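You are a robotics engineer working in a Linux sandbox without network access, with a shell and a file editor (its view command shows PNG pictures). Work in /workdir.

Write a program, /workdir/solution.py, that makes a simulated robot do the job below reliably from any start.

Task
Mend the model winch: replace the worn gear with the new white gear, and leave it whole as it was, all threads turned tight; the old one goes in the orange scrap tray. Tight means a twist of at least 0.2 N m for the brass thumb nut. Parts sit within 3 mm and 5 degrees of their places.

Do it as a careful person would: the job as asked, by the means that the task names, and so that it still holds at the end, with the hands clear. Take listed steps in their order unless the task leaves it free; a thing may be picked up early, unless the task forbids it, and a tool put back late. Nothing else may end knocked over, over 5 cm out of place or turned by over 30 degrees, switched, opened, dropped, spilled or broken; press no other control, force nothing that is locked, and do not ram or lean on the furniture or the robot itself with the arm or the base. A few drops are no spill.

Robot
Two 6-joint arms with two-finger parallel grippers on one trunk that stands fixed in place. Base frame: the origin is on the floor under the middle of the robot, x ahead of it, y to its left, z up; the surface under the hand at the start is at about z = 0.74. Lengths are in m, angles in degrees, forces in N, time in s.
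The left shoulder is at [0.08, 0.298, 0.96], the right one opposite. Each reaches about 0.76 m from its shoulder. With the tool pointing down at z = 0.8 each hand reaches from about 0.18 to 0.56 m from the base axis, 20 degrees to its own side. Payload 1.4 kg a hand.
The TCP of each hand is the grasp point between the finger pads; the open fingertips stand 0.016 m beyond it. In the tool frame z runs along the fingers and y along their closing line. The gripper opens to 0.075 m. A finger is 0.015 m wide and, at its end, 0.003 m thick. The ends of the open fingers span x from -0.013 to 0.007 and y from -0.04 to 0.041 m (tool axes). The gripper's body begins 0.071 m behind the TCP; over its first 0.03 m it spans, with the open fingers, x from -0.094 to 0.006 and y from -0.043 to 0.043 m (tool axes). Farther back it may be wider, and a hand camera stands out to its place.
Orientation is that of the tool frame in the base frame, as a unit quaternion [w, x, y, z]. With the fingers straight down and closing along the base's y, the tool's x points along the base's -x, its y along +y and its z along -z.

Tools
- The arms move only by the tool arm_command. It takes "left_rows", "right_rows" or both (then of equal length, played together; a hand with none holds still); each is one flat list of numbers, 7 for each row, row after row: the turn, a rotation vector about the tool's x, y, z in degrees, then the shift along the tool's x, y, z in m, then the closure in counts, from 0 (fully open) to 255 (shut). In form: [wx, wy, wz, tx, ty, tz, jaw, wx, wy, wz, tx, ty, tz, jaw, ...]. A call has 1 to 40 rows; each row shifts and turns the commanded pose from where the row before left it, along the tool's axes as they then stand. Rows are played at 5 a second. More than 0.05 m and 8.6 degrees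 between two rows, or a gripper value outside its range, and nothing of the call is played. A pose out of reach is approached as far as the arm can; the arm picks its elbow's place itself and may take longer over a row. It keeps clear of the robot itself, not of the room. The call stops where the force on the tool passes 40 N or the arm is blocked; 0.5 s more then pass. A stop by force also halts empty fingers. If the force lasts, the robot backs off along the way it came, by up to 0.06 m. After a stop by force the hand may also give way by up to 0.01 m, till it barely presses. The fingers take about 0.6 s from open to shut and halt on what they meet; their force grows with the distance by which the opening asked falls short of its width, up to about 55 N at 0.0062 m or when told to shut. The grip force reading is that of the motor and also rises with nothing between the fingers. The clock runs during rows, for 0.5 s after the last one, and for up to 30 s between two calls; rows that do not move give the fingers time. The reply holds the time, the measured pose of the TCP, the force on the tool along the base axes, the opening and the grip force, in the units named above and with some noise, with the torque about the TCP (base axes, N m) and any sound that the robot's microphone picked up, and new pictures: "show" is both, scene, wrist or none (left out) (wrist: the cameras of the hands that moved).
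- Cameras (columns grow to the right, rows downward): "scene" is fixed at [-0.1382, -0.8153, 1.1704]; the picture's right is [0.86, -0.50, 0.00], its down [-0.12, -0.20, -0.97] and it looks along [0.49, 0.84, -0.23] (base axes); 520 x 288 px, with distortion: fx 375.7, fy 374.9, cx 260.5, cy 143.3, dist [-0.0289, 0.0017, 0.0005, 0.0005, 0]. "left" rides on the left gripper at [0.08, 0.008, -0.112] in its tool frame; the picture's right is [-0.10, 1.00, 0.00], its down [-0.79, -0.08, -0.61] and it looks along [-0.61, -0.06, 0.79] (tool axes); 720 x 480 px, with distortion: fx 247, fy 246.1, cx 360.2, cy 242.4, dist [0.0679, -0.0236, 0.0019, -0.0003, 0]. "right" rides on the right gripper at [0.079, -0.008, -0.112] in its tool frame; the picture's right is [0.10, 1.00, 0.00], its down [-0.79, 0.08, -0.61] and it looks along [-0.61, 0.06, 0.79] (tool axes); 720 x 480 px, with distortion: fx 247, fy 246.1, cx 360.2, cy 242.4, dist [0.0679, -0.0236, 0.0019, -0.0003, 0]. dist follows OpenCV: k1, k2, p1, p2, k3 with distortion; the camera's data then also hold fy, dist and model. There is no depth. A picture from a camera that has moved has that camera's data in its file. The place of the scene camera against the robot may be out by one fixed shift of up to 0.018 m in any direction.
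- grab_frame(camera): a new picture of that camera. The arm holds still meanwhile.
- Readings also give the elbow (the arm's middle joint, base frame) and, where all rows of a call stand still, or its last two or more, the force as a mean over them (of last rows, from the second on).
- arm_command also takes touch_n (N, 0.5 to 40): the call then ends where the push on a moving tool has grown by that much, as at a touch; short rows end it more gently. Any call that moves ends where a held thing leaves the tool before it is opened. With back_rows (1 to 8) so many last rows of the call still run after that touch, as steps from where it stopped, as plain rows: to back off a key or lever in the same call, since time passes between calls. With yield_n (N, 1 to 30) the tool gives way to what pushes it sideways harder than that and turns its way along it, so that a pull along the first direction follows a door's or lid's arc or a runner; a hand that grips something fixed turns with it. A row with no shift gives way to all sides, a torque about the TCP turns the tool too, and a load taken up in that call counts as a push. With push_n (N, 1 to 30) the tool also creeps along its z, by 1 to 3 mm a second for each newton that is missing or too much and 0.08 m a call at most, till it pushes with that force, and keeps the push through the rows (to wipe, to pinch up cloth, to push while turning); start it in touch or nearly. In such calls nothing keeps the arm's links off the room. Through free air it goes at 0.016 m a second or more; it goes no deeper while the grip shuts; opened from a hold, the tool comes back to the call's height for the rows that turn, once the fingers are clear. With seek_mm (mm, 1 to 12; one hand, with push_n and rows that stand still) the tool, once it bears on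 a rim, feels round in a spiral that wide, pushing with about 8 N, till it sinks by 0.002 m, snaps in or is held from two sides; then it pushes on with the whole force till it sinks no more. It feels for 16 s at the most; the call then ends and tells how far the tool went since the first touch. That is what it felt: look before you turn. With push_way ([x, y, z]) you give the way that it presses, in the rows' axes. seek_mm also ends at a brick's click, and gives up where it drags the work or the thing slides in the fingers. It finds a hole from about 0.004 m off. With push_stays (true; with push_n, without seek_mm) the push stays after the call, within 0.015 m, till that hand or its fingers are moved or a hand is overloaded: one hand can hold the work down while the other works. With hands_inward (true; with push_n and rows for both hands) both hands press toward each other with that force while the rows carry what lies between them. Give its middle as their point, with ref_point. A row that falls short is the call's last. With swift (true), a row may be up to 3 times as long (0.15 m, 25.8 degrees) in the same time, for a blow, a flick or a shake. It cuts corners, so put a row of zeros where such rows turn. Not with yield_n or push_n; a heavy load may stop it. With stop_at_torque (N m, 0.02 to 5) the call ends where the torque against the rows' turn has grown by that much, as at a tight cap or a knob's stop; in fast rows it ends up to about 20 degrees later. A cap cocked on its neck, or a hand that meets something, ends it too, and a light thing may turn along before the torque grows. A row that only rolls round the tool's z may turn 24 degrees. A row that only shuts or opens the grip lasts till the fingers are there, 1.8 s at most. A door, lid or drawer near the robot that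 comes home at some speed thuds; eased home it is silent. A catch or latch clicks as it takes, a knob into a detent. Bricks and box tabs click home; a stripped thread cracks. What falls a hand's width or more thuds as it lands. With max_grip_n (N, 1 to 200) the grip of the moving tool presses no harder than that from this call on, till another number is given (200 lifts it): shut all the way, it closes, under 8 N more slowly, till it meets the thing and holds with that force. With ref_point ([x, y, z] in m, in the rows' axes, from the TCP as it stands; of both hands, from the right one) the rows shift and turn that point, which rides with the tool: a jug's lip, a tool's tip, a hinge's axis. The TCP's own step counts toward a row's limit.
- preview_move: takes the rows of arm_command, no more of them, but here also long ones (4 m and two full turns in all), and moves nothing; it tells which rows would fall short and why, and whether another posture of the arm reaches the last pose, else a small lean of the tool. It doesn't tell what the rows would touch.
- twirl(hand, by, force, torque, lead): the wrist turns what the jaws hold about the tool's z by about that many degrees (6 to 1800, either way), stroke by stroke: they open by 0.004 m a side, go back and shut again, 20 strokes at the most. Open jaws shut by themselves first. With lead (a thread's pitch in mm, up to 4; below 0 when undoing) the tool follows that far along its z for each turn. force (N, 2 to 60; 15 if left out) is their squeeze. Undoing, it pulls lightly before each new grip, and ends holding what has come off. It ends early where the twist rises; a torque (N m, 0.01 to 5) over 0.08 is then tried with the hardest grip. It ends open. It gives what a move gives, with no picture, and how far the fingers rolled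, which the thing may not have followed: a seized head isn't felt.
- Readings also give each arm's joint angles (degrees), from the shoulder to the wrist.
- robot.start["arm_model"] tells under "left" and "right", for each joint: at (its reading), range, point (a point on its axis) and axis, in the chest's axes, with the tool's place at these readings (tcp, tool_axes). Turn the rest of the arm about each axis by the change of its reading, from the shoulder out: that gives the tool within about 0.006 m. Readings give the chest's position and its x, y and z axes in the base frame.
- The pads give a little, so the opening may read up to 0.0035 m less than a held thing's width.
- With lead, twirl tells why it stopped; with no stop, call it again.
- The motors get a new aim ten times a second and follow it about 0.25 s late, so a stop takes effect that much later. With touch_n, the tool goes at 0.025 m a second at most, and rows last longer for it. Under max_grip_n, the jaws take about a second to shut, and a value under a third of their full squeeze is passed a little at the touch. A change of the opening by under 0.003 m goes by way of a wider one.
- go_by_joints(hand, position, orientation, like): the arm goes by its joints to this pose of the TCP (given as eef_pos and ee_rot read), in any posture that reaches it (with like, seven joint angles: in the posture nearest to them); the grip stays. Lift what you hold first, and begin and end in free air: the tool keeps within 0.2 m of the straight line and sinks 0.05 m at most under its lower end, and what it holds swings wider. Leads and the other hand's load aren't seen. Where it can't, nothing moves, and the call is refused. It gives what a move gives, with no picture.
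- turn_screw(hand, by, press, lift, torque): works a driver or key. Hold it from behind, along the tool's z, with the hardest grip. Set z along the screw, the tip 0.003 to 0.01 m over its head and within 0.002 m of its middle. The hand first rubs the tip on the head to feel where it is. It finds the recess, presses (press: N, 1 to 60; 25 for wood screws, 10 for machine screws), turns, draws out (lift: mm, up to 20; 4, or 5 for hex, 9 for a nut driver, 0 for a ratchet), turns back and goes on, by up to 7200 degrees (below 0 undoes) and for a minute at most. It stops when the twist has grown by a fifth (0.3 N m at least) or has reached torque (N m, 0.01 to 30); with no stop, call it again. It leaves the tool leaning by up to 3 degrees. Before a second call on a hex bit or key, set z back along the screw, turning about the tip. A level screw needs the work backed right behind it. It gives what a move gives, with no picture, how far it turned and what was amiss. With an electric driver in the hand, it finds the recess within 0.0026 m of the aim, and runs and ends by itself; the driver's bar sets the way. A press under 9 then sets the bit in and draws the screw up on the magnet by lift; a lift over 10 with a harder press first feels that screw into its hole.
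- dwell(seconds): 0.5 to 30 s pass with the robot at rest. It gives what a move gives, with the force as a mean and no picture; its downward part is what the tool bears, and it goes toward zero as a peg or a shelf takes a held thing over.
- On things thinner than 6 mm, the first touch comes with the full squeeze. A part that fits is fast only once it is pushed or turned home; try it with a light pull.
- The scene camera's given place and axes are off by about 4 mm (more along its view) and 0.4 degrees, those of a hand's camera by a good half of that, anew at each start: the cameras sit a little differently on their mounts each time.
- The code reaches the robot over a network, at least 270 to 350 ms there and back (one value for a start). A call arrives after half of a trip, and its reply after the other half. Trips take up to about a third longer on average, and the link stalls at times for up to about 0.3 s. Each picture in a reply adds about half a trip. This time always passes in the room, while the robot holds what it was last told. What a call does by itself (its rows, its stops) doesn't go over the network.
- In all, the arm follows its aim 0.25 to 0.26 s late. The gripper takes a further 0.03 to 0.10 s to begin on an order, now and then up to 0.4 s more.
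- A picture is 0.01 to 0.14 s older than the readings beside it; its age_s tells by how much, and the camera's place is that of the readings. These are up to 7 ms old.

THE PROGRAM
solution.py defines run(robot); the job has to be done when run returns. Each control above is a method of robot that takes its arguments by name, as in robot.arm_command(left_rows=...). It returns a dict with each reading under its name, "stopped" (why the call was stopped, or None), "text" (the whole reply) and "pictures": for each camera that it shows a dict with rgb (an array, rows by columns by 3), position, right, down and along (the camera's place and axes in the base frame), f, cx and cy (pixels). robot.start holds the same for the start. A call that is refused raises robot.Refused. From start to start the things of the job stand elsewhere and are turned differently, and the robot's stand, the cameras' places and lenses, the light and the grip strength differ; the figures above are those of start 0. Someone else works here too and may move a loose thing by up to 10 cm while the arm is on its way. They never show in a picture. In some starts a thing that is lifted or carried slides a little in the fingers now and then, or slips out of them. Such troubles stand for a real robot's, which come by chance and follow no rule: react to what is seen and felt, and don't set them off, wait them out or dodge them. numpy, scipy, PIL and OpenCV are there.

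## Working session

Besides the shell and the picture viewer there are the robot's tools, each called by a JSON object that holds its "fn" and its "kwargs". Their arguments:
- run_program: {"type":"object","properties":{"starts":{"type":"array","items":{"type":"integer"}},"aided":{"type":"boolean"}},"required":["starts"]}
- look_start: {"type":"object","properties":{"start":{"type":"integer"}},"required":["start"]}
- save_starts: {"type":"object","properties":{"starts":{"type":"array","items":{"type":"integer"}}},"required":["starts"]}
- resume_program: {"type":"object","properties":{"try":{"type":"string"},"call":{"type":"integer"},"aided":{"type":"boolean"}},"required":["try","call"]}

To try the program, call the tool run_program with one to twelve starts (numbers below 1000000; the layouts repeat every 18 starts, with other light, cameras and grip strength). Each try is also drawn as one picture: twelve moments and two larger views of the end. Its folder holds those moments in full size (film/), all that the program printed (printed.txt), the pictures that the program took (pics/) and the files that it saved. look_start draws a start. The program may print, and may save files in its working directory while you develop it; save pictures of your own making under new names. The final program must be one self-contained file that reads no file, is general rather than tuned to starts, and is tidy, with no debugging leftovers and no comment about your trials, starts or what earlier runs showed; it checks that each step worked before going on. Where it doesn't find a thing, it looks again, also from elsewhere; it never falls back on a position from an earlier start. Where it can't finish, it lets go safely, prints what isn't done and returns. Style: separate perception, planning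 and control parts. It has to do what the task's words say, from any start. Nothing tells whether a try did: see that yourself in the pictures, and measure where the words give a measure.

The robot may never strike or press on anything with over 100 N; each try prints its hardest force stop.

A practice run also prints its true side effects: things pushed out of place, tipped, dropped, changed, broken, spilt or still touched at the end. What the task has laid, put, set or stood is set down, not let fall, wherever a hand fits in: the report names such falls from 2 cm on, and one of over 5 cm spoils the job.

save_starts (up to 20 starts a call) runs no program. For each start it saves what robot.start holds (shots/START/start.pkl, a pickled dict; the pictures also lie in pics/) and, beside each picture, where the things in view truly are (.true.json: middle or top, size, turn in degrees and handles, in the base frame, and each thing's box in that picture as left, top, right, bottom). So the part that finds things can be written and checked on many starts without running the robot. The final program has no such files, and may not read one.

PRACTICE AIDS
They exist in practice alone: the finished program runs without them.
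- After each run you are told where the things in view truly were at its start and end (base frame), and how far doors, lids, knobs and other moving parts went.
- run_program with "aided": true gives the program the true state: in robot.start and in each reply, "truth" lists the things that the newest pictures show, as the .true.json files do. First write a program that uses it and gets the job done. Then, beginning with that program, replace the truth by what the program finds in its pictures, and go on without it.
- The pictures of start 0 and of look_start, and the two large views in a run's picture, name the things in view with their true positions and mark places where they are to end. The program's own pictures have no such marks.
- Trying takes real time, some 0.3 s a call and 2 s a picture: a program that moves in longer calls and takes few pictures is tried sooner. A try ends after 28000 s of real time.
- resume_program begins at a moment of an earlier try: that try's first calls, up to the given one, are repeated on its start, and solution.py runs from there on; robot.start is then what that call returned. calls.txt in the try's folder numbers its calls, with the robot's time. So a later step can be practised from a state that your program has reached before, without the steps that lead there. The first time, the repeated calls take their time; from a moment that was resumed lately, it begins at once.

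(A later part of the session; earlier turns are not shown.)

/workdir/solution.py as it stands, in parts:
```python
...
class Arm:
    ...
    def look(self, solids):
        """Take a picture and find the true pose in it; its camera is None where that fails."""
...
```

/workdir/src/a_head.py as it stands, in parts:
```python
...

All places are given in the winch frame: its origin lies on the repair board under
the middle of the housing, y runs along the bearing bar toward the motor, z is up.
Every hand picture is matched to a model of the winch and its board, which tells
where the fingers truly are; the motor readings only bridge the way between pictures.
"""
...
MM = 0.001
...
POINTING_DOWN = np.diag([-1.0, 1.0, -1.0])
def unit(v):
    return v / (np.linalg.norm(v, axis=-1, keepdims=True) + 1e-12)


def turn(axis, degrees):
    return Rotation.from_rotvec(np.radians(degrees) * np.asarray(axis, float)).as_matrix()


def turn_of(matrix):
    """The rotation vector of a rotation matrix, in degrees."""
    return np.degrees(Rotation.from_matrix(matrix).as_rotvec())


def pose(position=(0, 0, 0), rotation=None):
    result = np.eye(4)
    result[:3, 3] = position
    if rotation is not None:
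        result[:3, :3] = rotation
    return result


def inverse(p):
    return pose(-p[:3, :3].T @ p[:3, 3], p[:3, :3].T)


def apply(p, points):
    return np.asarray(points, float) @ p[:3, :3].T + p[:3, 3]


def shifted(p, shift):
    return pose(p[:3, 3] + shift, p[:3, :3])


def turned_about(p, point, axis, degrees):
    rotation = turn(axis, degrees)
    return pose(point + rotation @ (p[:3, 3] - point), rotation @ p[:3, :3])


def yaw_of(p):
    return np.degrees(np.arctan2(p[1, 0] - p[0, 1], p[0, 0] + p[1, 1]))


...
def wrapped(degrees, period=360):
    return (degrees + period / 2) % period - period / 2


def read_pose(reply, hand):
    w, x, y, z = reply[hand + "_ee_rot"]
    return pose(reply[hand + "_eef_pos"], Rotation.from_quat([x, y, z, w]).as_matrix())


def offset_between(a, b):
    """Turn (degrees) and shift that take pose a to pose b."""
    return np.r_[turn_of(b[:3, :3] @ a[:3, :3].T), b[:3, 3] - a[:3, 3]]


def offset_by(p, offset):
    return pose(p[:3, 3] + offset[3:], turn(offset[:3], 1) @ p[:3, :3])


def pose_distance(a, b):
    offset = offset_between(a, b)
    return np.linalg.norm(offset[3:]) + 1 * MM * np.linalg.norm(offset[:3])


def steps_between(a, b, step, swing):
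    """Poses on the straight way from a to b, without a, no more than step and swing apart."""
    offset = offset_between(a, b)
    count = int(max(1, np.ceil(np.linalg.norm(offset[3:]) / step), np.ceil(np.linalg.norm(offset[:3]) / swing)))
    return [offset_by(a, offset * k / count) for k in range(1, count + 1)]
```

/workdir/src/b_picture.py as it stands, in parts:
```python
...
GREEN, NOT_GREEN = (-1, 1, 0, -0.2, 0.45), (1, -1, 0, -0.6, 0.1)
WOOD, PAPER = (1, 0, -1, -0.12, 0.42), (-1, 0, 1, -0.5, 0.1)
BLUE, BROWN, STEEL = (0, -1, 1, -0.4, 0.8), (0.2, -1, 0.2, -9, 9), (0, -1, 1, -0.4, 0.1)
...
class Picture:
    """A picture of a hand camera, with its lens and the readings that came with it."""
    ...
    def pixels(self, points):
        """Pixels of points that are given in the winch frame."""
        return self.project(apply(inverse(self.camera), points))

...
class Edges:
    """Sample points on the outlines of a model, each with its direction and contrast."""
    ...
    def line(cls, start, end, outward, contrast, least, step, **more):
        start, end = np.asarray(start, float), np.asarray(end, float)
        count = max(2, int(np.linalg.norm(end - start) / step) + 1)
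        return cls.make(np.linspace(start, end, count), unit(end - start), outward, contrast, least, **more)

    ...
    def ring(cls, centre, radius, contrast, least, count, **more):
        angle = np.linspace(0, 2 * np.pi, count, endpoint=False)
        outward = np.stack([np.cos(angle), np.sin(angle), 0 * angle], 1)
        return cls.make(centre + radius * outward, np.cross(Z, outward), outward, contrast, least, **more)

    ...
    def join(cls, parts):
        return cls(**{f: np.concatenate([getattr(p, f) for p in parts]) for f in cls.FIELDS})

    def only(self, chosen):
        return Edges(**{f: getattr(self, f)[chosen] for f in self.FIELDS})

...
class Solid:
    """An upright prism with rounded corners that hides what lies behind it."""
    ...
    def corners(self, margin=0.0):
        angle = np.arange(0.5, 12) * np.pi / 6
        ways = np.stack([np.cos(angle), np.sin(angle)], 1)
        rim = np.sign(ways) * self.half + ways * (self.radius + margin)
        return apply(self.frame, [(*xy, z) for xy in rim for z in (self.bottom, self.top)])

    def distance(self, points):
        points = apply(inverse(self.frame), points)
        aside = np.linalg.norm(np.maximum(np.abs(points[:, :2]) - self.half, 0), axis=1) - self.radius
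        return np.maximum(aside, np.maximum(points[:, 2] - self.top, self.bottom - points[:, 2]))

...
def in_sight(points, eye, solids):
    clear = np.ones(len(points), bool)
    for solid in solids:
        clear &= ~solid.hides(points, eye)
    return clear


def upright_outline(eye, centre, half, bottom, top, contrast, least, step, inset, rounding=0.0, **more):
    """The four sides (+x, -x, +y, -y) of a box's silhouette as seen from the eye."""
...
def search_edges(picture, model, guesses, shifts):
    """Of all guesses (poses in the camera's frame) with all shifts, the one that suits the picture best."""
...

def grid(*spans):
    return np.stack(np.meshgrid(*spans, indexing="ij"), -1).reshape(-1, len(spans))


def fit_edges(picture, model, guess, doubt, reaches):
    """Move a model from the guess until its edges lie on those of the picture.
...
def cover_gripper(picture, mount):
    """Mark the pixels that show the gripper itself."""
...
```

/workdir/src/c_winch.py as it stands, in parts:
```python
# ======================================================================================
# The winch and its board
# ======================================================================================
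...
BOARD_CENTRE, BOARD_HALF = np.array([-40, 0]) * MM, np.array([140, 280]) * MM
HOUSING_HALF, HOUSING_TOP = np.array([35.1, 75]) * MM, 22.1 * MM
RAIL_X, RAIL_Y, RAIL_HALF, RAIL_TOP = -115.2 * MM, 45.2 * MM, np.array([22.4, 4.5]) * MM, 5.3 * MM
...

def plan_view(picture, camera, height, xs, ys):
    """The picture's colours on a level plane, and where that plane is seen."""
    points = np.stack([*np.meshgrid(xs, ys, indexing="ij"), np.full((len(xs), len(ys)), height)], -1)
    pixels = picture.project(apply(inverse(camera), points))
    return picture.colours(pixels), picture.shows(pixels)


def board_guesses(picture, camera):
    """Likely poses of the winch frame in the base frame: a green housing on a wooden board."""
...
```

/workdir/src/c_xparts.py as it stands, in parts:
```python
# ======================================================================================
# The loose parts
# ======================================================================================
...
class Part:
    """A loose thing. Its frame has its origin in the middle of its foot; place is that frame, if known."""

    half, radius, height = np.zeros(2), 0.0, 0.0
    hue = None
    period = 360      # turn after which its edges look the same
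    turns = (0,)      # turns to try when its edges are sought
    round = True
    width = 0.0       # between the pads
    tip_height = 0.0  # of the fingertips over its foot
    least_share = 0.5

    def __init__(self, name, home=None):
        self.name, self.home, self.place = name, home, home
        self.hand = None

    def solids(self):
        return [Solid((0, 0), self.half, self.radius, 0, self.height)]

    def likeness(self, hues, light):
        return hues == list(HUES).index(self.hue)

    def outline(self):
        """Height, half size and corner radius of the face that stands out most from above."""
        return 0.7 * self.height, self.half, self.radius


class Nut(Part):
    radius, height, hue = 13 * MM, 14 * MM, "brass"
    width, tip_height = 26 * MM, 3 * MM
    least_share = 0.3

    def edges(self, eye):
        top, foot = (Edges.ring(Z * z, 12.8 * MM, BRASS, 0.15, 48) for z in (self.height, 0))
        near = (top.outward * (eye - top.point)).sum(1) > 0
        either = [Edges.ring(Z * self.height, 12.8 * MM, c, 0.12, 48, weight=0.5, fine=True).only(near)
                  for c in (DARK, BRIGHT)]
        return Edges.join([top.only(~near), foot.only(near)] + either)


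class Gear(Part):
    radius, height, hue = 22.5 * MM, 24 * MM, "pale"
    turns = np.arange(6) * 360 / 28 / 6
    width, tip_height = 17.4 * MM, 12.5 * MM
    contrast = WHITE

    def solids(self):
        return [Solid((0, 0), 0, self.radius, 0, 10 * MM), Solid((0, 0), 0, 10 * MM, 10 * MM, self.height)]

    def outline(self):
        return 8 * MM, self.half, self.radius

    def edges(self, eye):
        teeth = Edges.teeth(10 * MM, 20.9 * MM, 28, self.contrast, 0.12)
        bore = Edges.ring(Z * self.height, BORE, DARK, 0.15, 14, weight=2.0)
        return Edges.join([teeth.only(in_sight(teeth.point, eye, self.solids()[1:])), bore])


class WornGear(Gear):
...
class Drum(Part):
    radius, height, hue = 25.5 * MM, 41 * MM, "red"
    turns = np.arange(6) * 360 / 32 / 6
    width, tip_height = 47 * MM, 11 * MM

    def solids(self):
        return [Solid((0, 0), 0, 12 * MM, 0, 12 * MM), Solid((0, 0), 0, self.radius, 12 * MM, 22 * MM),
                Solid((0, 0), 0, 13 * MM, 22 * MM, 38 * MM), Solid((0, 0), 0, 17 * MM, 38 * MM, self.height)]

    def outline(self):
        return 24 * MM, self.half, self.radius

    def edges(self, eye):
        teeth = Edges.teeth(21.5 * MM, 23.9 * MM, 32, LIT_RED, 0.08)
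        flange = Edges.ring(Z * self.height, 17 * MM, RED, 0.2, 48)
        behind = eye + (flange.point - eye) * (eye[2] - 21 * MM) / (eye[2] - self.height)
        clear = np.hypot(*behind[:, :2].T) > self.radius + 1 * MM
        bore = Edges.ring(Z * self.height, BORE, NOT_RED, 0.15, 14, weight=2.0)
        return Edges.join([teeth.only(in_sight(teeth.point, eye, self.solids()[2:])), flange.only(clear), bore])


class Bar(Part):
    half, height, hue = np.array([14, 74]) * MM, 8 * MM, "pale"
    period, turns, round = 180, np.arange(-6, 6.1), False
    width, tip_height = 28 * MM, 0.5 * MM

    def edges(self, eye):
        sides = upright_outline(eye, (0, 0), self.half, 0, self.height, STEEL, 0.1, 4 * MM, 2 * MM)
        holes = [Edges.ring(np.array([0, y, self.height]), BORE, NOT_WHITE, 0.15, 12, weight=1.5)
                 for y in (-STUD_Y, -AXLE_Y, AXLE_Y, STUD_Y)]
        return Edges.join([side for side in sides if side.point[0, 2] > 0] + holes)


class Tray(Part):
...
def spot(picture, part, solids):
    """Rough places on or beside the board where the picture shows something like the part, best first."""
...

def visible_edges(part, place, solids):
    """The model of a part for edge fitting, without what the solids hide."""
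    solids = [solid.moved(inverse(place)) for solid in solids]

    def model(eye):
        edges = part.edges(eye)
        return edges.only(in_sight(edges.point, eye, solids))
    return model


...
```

```bash
cd /workdir; python - <<'E'
s=open('src/a_head.py').read()
a=s.index("def pose_distance");b=s.index("def steps_between")
s=s[:a]+'''def pose_distance(a, b):
    """Distance between poses (or stacks of them), where a degree counts as a millimetre."""
    cosine = ((a[..., :3, :3] * b[..., :3, :3]).sum((-1, -2)) - 1) / 2
    return np.linalg.norm(a[..., :3, 3] - b[..., :3, 3], axis=-1) + np.degrees(np.arccos(np.clip(cosine, -1, 1))) * MM


'''+s[b:]
s=s.replace('''def turned_about(p, point, axis, degrees):
    rotation = turn(axis, degrees)
''','''def raised(p, height):
    return shifted(p, height * Z)


def upright(p):
    return pose(p[:3, 3], turn(Z, yaw_of(p)))


def turned_about(p, point, axis, degrees):
    rotation = turn(axis, degrees)
''')
s=s.replace('''All places are given in the winch frame: its origin lies on the repair board under
the middle of the housing, y runs along the bearing bar toward the motor, z is up.
Every hand picture is matched to a model of the winch and its board, which tells
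''','''All places are given in the board frame: its origin lies on the repair board in the
middle of the winch's cradle, y runs along the bearing bar toward the motor, z is up.
Every hand picture is matched to a model of the winch and its board, which tells
''')
s+='''def grid(*spans):
    return np.stack(np.meshgrid(*spans, indexing="ij"), -1).reshape(-1, len(spans))


'''
open('src/a_head.py','w').write(s)
s=open('src/b_picture.py').read()
s=s.replace('''def grid(*spans):
    return np.stack(np.meshgrid(*spans, indexing="ij"), -1).reshape(-1, len(spans))


''','').replace('winch frame','board frame')
open('src/b_picture.py','w').write(s)

s=open('src/c_winch.py').read()
a=s.index("RAIL_X,");b=s.index("def plan_view")
s=s[:a]+'''RAIL_X, RAIL_Y, RAIL_HALF, RAIL_TOP = -115.2 * MM, 45.2 * MM, np.array([22.4, 4.5]) * MM, 7 * MM
STUD_Y, STUD_TOP, AXLE_Y, AXLE_TOP = 62 * MM, 86 * MM, 16.5 * MM, 72 * MM
GEAR_SEAT, BAR_SEAT, NUT_SEAT = 24 * MM, 66 * MM, 74 * MM
THREAD_PITCH, THREAD_LENGTH = 1 * MM, 6 * MM

HOUSING_SOLID = Solid((0, 0), HOUSING_HALF - 2 * MM, 2 * MM, 0, HOUSING_TOP - 0.5 * MM)
FRAME_SOLIDS = ([Solid((0, 45 * MM), 0, 9.5 * MM, HOUSING_TOP, 34 * MM)]
                + [Solid((0, s * STUD_Y), 0, 6.5 * MM, HOUSING_TOP, BAR_SEAT) for s in (-1, 1)]
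                + [Solid((0, s * STUD_Y), 0, 3 * MM, BAR_SEAT, STUD_TOP) for s in (-1, 1)]
                + [Solid((0, s * AXLE_Y), 0, 3 * MM, HOUSING_TOP, AXLE_TOP) for s in (-1, 1)])
CRADLE_SOLID = Solid((0, 0), HOUSING_HALF + 13 * MM, 0, 0, 6 * MM)
RAIL_SOLIDS = [Solid((RAIL_X, s * RAIL_Y), RAIL_HALF, 0, 0, RAIL_TOP) for s in (-1, 1)]


def housing_edges(eye):
    rim = upright_outline(eye, (0, 0), HOUSING_HALF, 0, HOUSING_TOP, GREEN, 0.25, 3 * MM, 6 * MM, 2 * MM)
    screws = [Edges.ring(np.array([a * 28.05, b * 68.25, 22.8]) * MM, 2.5 * MM, NOT_GREEN, 0.15, 10, fine=True)
              for a in (-1, 1) for b in (-1, 1)]
    motor = [Edges.line(np.array([*start, 23.2]) * MM, np.array([*end, 23.2]) * MM, outward, BLUE, 0.25, 2.5 * MM)
             for start, end, outward in (((-29.1, 37), (-29.1, 53), -X), ((-27, 35), (-8, 35), -Y),
                                         ((-27, 55.1), (-8, 55.1), Y))]
    return Edges.join([side for side in rim if side.point[0, 2] > 10 * MM] + screws + motor)


def board_edges(eye):
    sides = upright_outline(eye, BOARD_CENTRE, BOARD_HALF, -12 * MM, 0, WOOD, 0.22, 10 * MM, 10 * MM)
    label = upright_outline(eye, (-170.6 * MM, 0), (6.5 * MM, 55.3 * MM), 0, 0, PAPER, 0.15, 6 * MM, 2 * MM, fine=True)
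    sides += [label[0], label[2], label[3]]
    for side in (-1, 1):
        sides += upright_outline(eye, (RAIL_X, side * RAIL_Y), RAIL_HALF, 0, 5.3 * MM, BROWN, 0.08,
                                 4 * MM, 2 * MM, weight=0.4, fine=True)
        sides += upright_outline(eye, (-41.9 * MM, side * 53.3 * MM), (6 * MM, 14.65 * MM), 0, 4.4 * MM, BROWN, 0.08,
                                 4 * MM, 3 * MM, weight=0.4, fine=True)[1:]
    edges = Edges.join(sides)
    return edges.only(in_sight(edges.point, eye, [HOUSING_SOLID]))


def locate_camera(picture, guess, housing, solids, reaches):
    """The camera's pose in the board frame, refined from a guess, and the fit that gave it."""
    about = pose(guess[:3, 3] + 0.13 * guess[:3, 2])

    def model(eye):
        eye = apply(about, eye)
        edges = Edges.join([housing_edges(eye).moved(housing), board_edges(eye)])
        return edges.only(in_sight(edges.point, eye, solids)).moved(inverse(about))

    doubt = [0.15 * reaches[0]] * 3 + [0.6 * reaches[0] * MM] * 3
    fit = fit_edges(picture, model, inverse(guess) @ about, doubt, reaches)
    return about @ inverse(fit.in_camera), fit


def locate_housing(picture, housing, solids):
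    """The housing's pose on the board: it has a little play in its cradle."""
    def model(eye):
        edges = housing_edges(eye)
        return edges.only(in_sight(edges.point, eye, solids))

    fit = fit_edges(picture, model, inverse(picture.camera) @ housing,
                    [1e-3, 1e-3, 0.5, 0.7 * MM, 0.7 * MM, 1e-3 * MM], (3, 2))
    found = upright(picture.camera @ fit.in_camera)
    return found if fit.matched > 40 and fit.share > 0.6 and pose_distance(found, np.eye(4)) < 5 * MM else housing


'''+s[b:].replace('winch frame','board frame')
s=s.replace("# The winch and its board","# Perception: the winch and its board")
open('src/c_winch.py','w').write(s)

s=open('src/c_xparts.py').read()
s=s.replace("# The loose parts","# Perception: the loose parts")
s=s.replace('''    period = 360      # turn after which its edges look the same
''','').replace("period, turns, round = 180, ","turns, round = ")
s=s.replace('''        self.name, self.home, self.place = name, home, home
        self.hand = None
''','''        self.name, self.home, self.place = name, home, home
        self.mounted = home is not None
''')
s=s.replace('''    least_share = 0.5

    def __init__''','''    pin_top = 0.0     # height of the pins that it goes onto
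    pins = (0.0,)     # where these enter it, along its y
    least_share = 0.5

    def __init__''')
s=s.replace("width, tip_height = 26 * MM, 3 * MM","width, tip_height, pin_top = 26 * MM, 3.5 * MM, STUD_TOP")
s=s.replace("width, tip_height = 17.4 * MM, 12.5 * MM","width, tip_height, pin_top = 17.4 * MM, 13 * MM, AXLE_TOP")
s=s.replace("width, tip_height = 47 * MM, 11 * MM","width, tip_height, pin_top = 47 * MM, 11 * MM, AXLE_TOP")
s=s.replace("width, tip_height = 28 * MM, 0.5 * MM","width, tip_height, pin_top, pins = 28 * MM, 0.5 * MM, STUD_TOP, (-STUD_Y, STUD_Y)")
a=s.index("def visible_edges")
s=s[:a]+'''def match_part(picture, part, guesses, shifts, doubt, solids):
    """The part's pose, from the best of the guesses and shifts (in its own axes); None if none suits."""
    solids = [solid.moved(inverse(guesses[0])) for solid in solids]
    starts = [inverse(picture.camera) @ guess for guess in guesses]

    def model(eye):
        edges = part.edges(eye)
        return edges.only(in_sight(edges.point, eye, solids))

    fit = fit_edges(picture, model, search_edges(picture, model, starts, shifts), doubt, (2, 2, 2))
    picture.part_fit = fit
    return picture.camera @ fit.in_camera if fit.share > part.least_share and fit.matched >= 15 else None


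def measure_standing(picture, part, guess, solids, span=7 * MM):
    """The exact place of a part that stands upright within span of the guess, or None."""
    steps = np.arange(-span, span + 1e-6, 0.75 * MM)
    guesses = [upright(guess) @ pose(rotation=turn(Z, yaw)) for yaw in part.turns]
    return match_part(picture, part, guesses, grid(steps, steps, [0]), [0.3, 0.3, 2, 2 * MM, 2 * MM, 0.4 * MM], solids)


def measure_on_pin(picture, part, guess, solids, span=7 * MM):
    """The place of a part that sits on its pins within span above or below the guess, or None."""
    guesses = [guess @ pose(rotation=turn(Z, yaw)) for yaw in (part.turns if part.round else [0])]
    shifts = grid([0], [0], np.arange(-span, span + 1e-6, 0.75 * MM))
    return match_part(picture, part, guesses, shifts, [0.3, 0.3, 2, 0.2 * MM, 0.2 * MM, 2 * MM], solids)


def measure_held(picture, part, guess, tool):
    """The pose of a part in the fingers, where it may have slid or swung about the pads; or None."""
    found = match_part(picture, part, [guess], np.zeros((1, 3)), [0.5, 0.5, 1, 0.7 * MM, 0.7 * MM, 0.5 * MM], [])
    if found is not None and picture.part_fit.share > 1.45 * part.least_share:
        return found
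    pinch = apply(tool, Z * 10 * MM)
    guesses = [turned_about(guess, pinch, tool[:3, 1], swing) @ pose(rotation=turn(Z, yaw))
               for swing in np.arange(-18, 18.1, 3) for yaw in (part.turns if part.round else [0])]
    steps = np.arange(-8, 8.1) * MM
    shifts = grid(steps, [0], steps) @ tool[:3, :3].T @ guess[:3, :3]
    return match_part(picture, part, guesses, shifts, [2, 2, 2, 1.5 * MM, 1.5 * MM, 1.5 * MM], [])


class Scene:
    """What is known about the things on the board."""

    def __init__(self):
        self.housing = np.eye(4)
        self.nuts = [Nut(f"{end} thumb nut", pose((0, side * STUD_Y, NUT_SEAT)))
                     for end, side in (("first", 1), ("second", -1))]
        self.bar = Bar("bearing bar", pose((0, 0, BAR_SEAT)))
        self.drum = Drum("drum", pose((0, -AXLE_Y, GEAR_SEAT)))
        self.worn = WornGear("worn gear", pose((0, AXLE_Y, GEAR_SEAT)))
        self.white, self.tray = Gear("white gear"), Tray("scrap tray")
        self.white.home = self.worn.home
        self.parts = [*self.nuts, self.bar, self.drum, self.worn, self.white, self.tray]

    def seat(self, part):
        return self.housing @ part.home

    def standing(self, without=None):
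        """The solids of the winch's frame and of all parts whose place is known."""
        return FRAME_SOLIDS + [solid.moved(part.place) for part in self.parts
                               if part.place is not None and part is not without for solid in part.solids()]

    def obstacles(self, without=None):
        return [HOUSING_SOLID, CRADLE_SOLID, *RAIL_SOLIDS, *self.standing(without)]

    def locate(self, picture, guess, ladders=((5, 3, 2, 2), (14, 9, 5, 3, 2, 2), (28, 20, 14, 9, 5, 3, 2, 2))):
        """Set the picture's camera from what it shows of winch and board. Tells whether that worked."""
        solids = self.standing()
        for reaches in ladders:
            camera, fit = locate_camera(picture, guess, self.housing, solids, reaches)
            picture.fit = fit
            if fit.share > 0.6 and fit.matched > 40:
                picture.camera = camera
                self.housing = locate_housing(picture, self.housing, solids)
                return True
        picture.camera = guess
        return False

    def discover(self, picture, camera_in_base):
        """As locate, but with no more to go by than the camera's rough pose in the base frame."""
        found = [locate_camera(picture, inverse(board) @ camera_in_base, self.housing, self.standing(),
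                               (30, 24, 16, 10, 6, 3, 2, 2)) for board in board_guesses(picture, camera_in_base)]
        camera, fit = max(found, key=lambda f: f[1].matched)
        return fit.matched > 70 and self.locate(picture, camera, [(3, 2, 2)])

    def sight(self, picture, part):
        """Find a loose part in a picture. Gives whether it was found, and places that want a closer look."""
        solids = [HOUSING_SOLID] + self.standing(without=part)
        rough = spot(picture, part, solids)
        for guess in ([] if part.place is None else [part.place]) + [place for _, place in rough]:
            found = measure_standing(picture, part, guess, solids)
            if found is not None:
                part.place = upright(found)
                return True, []
        return False, [place for _, place in rough]


'''
open('src/c_xparts.py','w').write(s)
E
cat > src/d_plan.py <<'E'
# ======================================================================================
# Planning: reach, grips, free places and ways
# ======================================================================================

class Chain:
    """The joints of one arm, in the base frame as the motors read it. Works on stacks of postures."""

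    MARGINS = np.array([5, 5, 24, 3, 10, 5])
    COMFORT = np.array([20, 20, 55, 10, 30, 25])

    def __init__(self, start, hand):
        model = start["arm_model"][hand]
        chest = pose(start["chest position"], np.array(start["chest axes"], float).T)
        self.used = np.flatnonzero(np.linalg.norm(model["axis"], axis=1) > 0.5)
        self.rest = np.array(model["at"], float)[self.used]
        self.range = np.array(model["range"], float)[self.used]
        self.points = apply(chest, np.array(model["point"])[self.used])
        self.axes = unit(np.array(model["axis"], float)[self.used]) @ chest[:3, :3].T
        self.tool = chest @ pose(model["tcp"], Rotation.from_matrix(np.array(model["tool_axes"]).T).as_matrix())
        self.wrist = apply(inverse(self.tool), self.points[-1])

    def forward(self, angles):
        """The tool's poses, and their turn (degrees) and shift for a degree of each joint."""
        moved, axes, points = np.tile(np.eye(4), (len(angles), 1, 1)), [], []
        for axis, point, change in zip(self.axes, self.points, (angles - self.rest).T):
            axes.append(moved[:, :3, :3] @ axis)
            points.append(moved[:, :3, :3] @ point + moved[:, :3, 3])
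            joint = np.tile(np.eye(4), (len(angles), 1, 1))
            joint[:, :3, :3] = turn(change[:, None] * axis, 1)
            joint[:, :3, 3] = point - joint[:, :3, :3] @ point
            moved = moved @ joint
        tools = moved @ self.tool
        slopes = np.concatenate([axes, np.radians(np.cross(axes, tools[:, :3, 3] - points))], -1)
        return tools, slopes.transpose(1, 2, 0)

    def solve(self, targets):
        """Joint angles for each pose, and the strain of each posture: 0 at ease, infinite out of reach."""
        targets = np.asarray(targets)
        angles = np.tile(self.rest, (len(targets), 1))
        scale = np.array([1, 1, 1, 300, 300, 300])
        for _ in range(18):
            tools, slopes = self.forward(angles)
            miss = scale * np.hstack([turn_of(targets[:, :3, :3] @ tools[:, :3, :3].transpose(0, 2, 1)),
                                      targets[:, :3, 3] - tools[:, :3, 3]])
            if np.abs(miss).max() < 0.01:
                break
            slopes = (slopes * scale[:, None]).transpose(0, 2, 1)
            step = np.linalg.solve(slopes @ slopes.transpose(0, 2, 1) + 1e-3 * np.eye(6), slopes @ miss[..., None])[..., 0]
            angles = angles + step * np.minimum(1, 30 / (np.abs(step).max(1, keepdims=True) + 1e-9))
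            angles[:, 2] = np.maximum(angles[:, 2], self.range[2, 0] + 8)
        angles = wrapped(angles)
        room = np.minimum(angles - self.range[:, 0], self.range[:, 1] - angles)
        strain = (np.maximum((self.COMFORT - room) / (self.COMFORT - self.MARGINS), 0) ** 2).sum(1)
        return angles, np.where((room > self.MARGINS).all(1) & (np.abs(miss).max(1) < 0.3), strain, np.inf)


PINCH = np.array([-1, 0, 16]) * MM
TILTS = (0, 8, 16, 24, 32, 40)
YAWS = np.arange(0, 360, 10)


def gripper_points(gap):
    """Points on the fingers, the gripper's body and the camera, in the tool frame."""
    points = []
    for z in np.arange(16, -61, -4):
        back = np.interp(-z, [-16, -10, 12, 40, 60], [-7, -10.4, -26, -45, -55])
        thick = np.interp(-z, [-16, 8, 16, 45, 60], [2.5, 6.3, 8.6, 21, 25])
        points += [(x, side * (gap / MM / 2 + y), z) for x in np.linspace(back, 7, int((7 - back) / 5) + 2)
                   for y in (0, thick) for side in (-1, 1)]
    body = grid(np.linspace(-94, 7, 11), np.linspace(-50, 50, 11), [-66])
    camera = grid(np.linspace(55, 110, 6), np.linspace(-30, 30, 7), [-90])
    return np.vstack([points, body, camera]) * MM


def opening_for(part):
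    return part.width + 19 * MM


def pinch_pose(point, yaw, tilt):
    """The tool with its fingertips no lower than the point, leaning back by tilt about their closing line."""
    rotation = turn(Z, yaw) @ turn(Y, -tilt) @ POINTING_DOWN
    return pose(point + 7 * MM * np.sin(np.radians(tilt)) * Z - rotation @ PINCH, rotation)


def grip_on(part, tilt):
    """The tool's pose in the frame of a part that it grips."""
    return pinch_pose(part.tip_height * Z, 90, tilt)


def above(tool, solids, load=None):
    """The tool raised, where need be, so that fingertips and load (points in its frame) pass over the solids."""
    points = apply(tool, FINGERTIPS if load is None else np.vstack([FINGERTIPS, load]))
    lift = 25 * MM - points[:, 2].min()
    for solid in solids:
        level = np.c_[points[:, :2], np.full(len(points), solid.top)]
        beyond = np.maximum(solid.distance(level) - 40 * MM, 0)
        lift = max(lift, (solid.top + 14 * MM - beyond - points[:, 2]).max())
    return raised(tool, max(lift, 0))


FINGERTIPS = grid([-7, 7], [-35, 0, 35], [16]) * MM


def load_points(part, grip):
    return apply(inverse(grip), np.vstack([solid.corners() for solid in part.solids()]))


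def best_stance(arm, scene, part, place, grip, turns):
    """The cost and the tool's pose for holding the part at a place, turned by one of turns; or (inf, None)."""
    solids = scene.obstacles(without=part)
    tools = [place @ pose(rotation=turn(Z, angle)) @ grip for angle in turns]
    lift = (above(tools[0], solids, load_points(part, grip)) - tools[0])[2, 3]
    angles, strain = arm.postures(tools + [raised(tool, lift) for tool in tools])
    costs = strain.reshape(2, -1).max(0) + 0.002 * np.abs(angles[:len(tools), -1])
    points = np.vstack([gripper_points(gap) for gap in (part.width, opening_for(part))])
    best = np.inf, None
    for k in np.argsort(costs):
        if costs[k] >= best[0]:
            break
        shape = apply(tools[k], points)
        lowest = shape[:, 2].min()
        room = min([solid.distance(shape).min() for solid in solids if solid.top > lowest + 1 * MM] + [1])
        beyond_board = max(0, shape[:, 0].max() - BOARD_CENTRE[0] - BOARD_HALF[0])
        cost = costs[k] + 2 * max(0, 1 - room / (9 * MM)) ** 2 + (beyond_board / (60 * MM)) ** 2
        if room > 3 * MM and cost < best[0]:
            best = cost, tools[k]
    return best


def plan_release(arm, scene, part, grip, places):
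    """The cost, the place and the tool's pose for the best of the places, which come in order of liking."""
    best = np.inf, None, None
    for rank, place in enumerate(places):
        if 0.15 * rank < best[0]:
            cost, tool = best_stance(arm, scene, part, place, grip, YAWS if part.round else [0])
            if cost + 0.15 * rank < best[0]:
                best = cost + 0.15 * rank, place, tool
    return best


def plan_grip(arms, scene, part, places):
    """The arm and the tool's pose for taking the part so that it can go to one of the places; or None."""
    best, choice = np.inf, None
    for tilt in TILTS:
        for arm in arms:
            for side in [0] if part.round else [0, 180]:
                effort = (tilt / 25) ** 2 + (0.3 if arm.parked else 0)
                if effort >= best:
                    continue
                grip = pose(rotation=turn(Z, side)) @ grip_on(part, tilt)
                cost, tool = best_stance(arm, scene, part, part.place, grip, YAWS if part.round else [0])
                if effort + cost < best:
                    cost += effort + plan_release(arm, scene, part, grip, places)[0]
                    if cost < best:
                        best, choice = cost, (arm, tool)
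    return choice


def plan_strokes(arms, nut_place):
    """The arm, its tilt and the range of yaws for turning a nut; or None."""
    yaws = np.arange(0, 360, 5)
    best, choice = 0, None
    for arm in arms:
        for tilt in TILTS[:-1]:
            tools = [pinch_pose(nut_place[:3, 3] + height * Z, yaw, tilt) for height in (0, 15 * MM) for yaw in yaws]
            angles, strain = arm.postures(tools)
            usable = np.isfinite(strain).reshape(2, -1).all(0)
            for first in np.flatnonzero(usable & ~np.roll(usable, 1)):
                run = (first + np.arange(np.argmin(np.roll(usable, -first)))) % len(yaws)
                span = 5 * (len(run) - 1)
                worth = span - 1.5 * tilt - 40 * strain[run].mean() - (10 if arm.parked else 0)
                if span >= 40 and worth + 100 > best:
                    best, choice = worth + 100, (arm, tilt, yaws[first], yaws[first] + span)
    return choice


def plan_view_of(arms, scene, point):
    """The arm and a tool pose from which its camera sees the point well; or None."""
    best, choice = np.inf, None
    for arm in arms:
        toward = unit((point - arm.shoulder())[:2])
        for back, tilt, aside in grid([0, 0.05, 0.1], [0, 15, 30], [-40, 0, 40]):
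            yaw = np.degrees(np.arctan2(toward[1], toward[0])) + aside
            tool = pinch_pose(np.array([*(point[:2] - back * toward), 0.08]), yaw, tilt)
            tool = above(tool, scene.obstacles(without=arm.part), arm.load())
            cost = 10 * back + tilt / 40 + abs(aside) / 200 + (0.5 if arm.parked else 0)
            if cost < best and (cost := cost + arm.postures([tool])[1][0]) < best:
                best, choice = cost, (arm, tool)
    return choice


def room_at(part, centres, solids):
    """How far the part's outline, set at each of the centres, stays from the solids."""
    spine = np.outer(np.linspace(-1, 1, 1 if part.round else 11) * part.half[1], Y)
    points = (np.c_[centres, np.zeros(len(centres))][:, None] + spine).reshape(-1, 3)
    room = np.min([solid.distance(points + solid.top * Z) for solid in solids], 0)
    return room.reshape(len(centres), -1).min(1) - part.radius - part.half[0]


def free_places(scene, part, count=8):
    """Places on the board to lay a part aside, the handiest first."""
    places, solids = [], scene.obstacles(without=part)
    rails = np.array([[RAIL_X, 0]])
    if part is scene.bar:
        if room_at(part, rails, scene.standing(without=part))[0] > 12 * MM:
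            places.append(pose((RAIL_X, 0, RAIL_TOP)))
    elif scene.bar.mounted:
        solids = solids + [solid.moved(free_places(scene, scene.bar)[0]) for solid in scene.bar.solids()]
    inset = BOARD_HALF - part.half - part.radius - 20 * MM
    centres = BOARD_CENTRE + grid(*(np.arange(-h, h, 8 * MM) for h in inset))
    room = room_at(part, centres, solids)
    cost = np.linalg.norm(centres - part.home[:2, 3], axis=1) + np.maximum(centres[:, 0] + 60 * MM, 0)
    cost = np.where(room > 14 * MM, cost + 4 * np.maximum(30 * MM - room, 0), np.inf)
    while len(places) < count and np.isfinite(cost.min()):
        centre = centres[cost.argmin()]
        places.append(pose((*centre, 0)))
        cost[np.linalg.norm(centres - centre, axis=1) < 45 * MM] = np.inf
    return places


def plan_way(arm, scene, target):
    """Poses from where the tool is to above the target: up, then by the joints' shortest way over all things."""
    solids, load = scene.obstacles(without=arm.part), arm.load()
    ends = [above(tool, solids, load) for tool in (arm.planned, target)]
    first, last = arm.chain.solve([arm.errors.reading_for(end) for end in ends])[0]
    count = int(max(np.linalg.norm((ends[1] - ends[0])[:3, 3]) / 0.025, np.abs(last - first).max() / 7)) + 1
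    between = arm.chain.forward(np.linspace(first, last, count + 1)[1:-1])[0] if count > 1 else []
    return [ends[0]] + [above(arm.errors.true_for(tool), solids, load) for tool in between] + [ends[1]]


E
cat > src/e_arm.py <<'E'
# ======================================================================================
# Control: one arm
# ======================================================================================

FULL_GAP = 75 * MM


class Trouble(Exception):
    """A step could not be finished."""


class ErrorMap:
    """Relates a hand's readings to its true poses, by blending what pictures have shown."""

    def __init__(self, wrist):
        self.wrist = np.r_[wrist, 1]
        self.reads, self.trues = np.zeros((2, 0, 4, 4))
        self.heading = np.eye(3)

    def learn(self, read, true):
        kept = pose_distance(self.trues, true) > 25 * MM
        self.reads, self.trues = (np.concatenate([old[kept][-30:], [new]])
                                  for old, new in ((self.reads, read), (self.trues, true)))
        reads, trues = ((poses @ self.wrist)[:, :2] for poses in (self.reads, self.trues))
        moments = (reads - reads.mean(0)).T @ (trues - trues.mean(0))
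        self.heading = turn(Z, yaw_of(moments + 0.005 * (read[:3, :3] @ true[:3, :3].T)[:2, :2]))

    def convert(self, given, sources, targets, heading):
        weights = (pose_distance(sources, given) + 5 * MM) ** -3
        weights[-1] *= 3
        weights /= weights.sum()
        wrists = (targets @ self.wrist)[:, :3] + ((given - sources) @ self.wrist)[:, :3] @ heading.T
        u, _, v = np.linalg.svd(np.einsum("n,nij,nkj->ik", weights, targets[:, :3, :3], sources[:, :3, :3]))
        rotation = u @ v @ given[:3, :3]
        return pose(weights @ wrists - rotation @ self.wrist[:3], rotation)

    def reading_for(self, true):
        return self.convert(true, self.trues, self.reads, self.heading)

    def true_for(self, reading):
        return self.convert(reading, self.reads, self.trues, self.heading.T)


class Arm:
    """Moves one hand to true poses in the board frame."""

    def __init__(self, robot, hand):
        self.robot, self.hand = robot, hand
        self.reply = robot.start
        self.chain = Chain(robot.start, hand)
        self.errors = ErrorMap(self.chain.wrist)
        self.mount = None                # the camera's pose on the tool
        self.aim = self.read             # the commanded pose
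        self.goal = None                 # the true pose that it is meant to give
        self.sag = np.zeros(6)           # by what the command has to lead the reading everywhere
        self.trim = np.zeros(6)          # and by what more, against friction, just here
        self.jaw = 0
        self.parked = False
        self.part, self.grip = None, None   # what it holds, and the tool's pose in that part's frame

    @property
    def read(self):
        return read_pose(self.reply, self.hand)

    @property
    def tool(self):
        return self.errors.true_for(self.read)

    @property
    def planned(self):
        return self.tool if self.goal is None else self.goal

    @property
    def gap(self):
        return self.reply[self.hand + "_finger_gap"]

    def load(self):
        return None if self.part is None else load_points(self.part, self.grip)

    def shoulder(self):
        return self.errors.true_for(pose(self.chain.points[0], self.read[:3, :3]))[:3, 3]

    def postures(self, tools):
        return self.chain.solve([self.errors.reading_for(tool) for tool in tools])

    def play(self, aims, gap=None, rest=0, show=False, **options):
        """Set the jaws, then lead the command through the aims. Tells whether all rows were played."""
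        rows, at = [], self.aim
        if gap is not None:
            self.jaw = float(np.clip(255 * (1 - gap / FULL_GAP), 0, 255))
            rows.append([0, 0, 0, 0, 0, 0, self.jaw])
        scale = 3 if options.get("swift") else 1
        for aim in aims:
            for step in steps_between(at, aim, scale * 0.045, scale * 8.5):
                local = inverse(at) @ step
                rows.append([*turn_of(local[:3, :3]), *local[:3, 3], self.jaw])
                at = step
        rows += [[0, 0, 0, 0, 0, 0, self.jaw]] * rest
        for first in range(0, len(rows), 40):
            flat = [float(x) for row in rows[first:first + 40] for x in row]
            shown = {"show": "wrist"} if show and first + 40 >= len(rows) else {}
            self.reply = self.robot.arm_command(**{self.hand + "_rows": flat}, **shown, **options)
            if self.reply["stopped"] or "out of reach" in self.reply["text"]:
                self.aim, self.goal, self.trim = self.read, None, np.zeros(6)
                return False
        self.aim = at
        return True

    def move(self, *targets, step=0.03, swing=8.0, **how):
        """Go straight through the true poses."""
        aims, at = [], self.planned
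        for target in targets:
            for there in steps_between(at, target, step, swing):
                self.trim = self.trim * np.exp(-pose_distance(at, there) / (40 * MM))
                aims.append(offset_by(self.errors.reading_for(there), self.sag + self.trim))
                at = there
        self.goal = at
        return self.play(aims, **how)

    def correct(self, goal, gain=0.9, **how):
        """Lead the command on by what the free hand still lacks to a true pose nearby."""
        self.goal, wanted = goal, self.errors.reading_for(goal)
        self.sag += 0.15 * (offset_between(self.read, self.aim) - self.sag)
        aim = offset_by(self.aim, gain * offset_between(self.read, wanted))
        self.trim = offset_between(wanted, aim) - self.sag
        return self.play([aim], **how)

    def picture(self):
        if self.hand not in self.reply.get("pictures", {}):
            self.reply = {**self.reply, **self.robot.grab_frame(camera=self.hand)}
        picture = Picture(self.reply, self.hand)
        if self.mount is not None:
            cover_gripper(picture, self.mount)
        return picture


E
```

```text
(no output)
```

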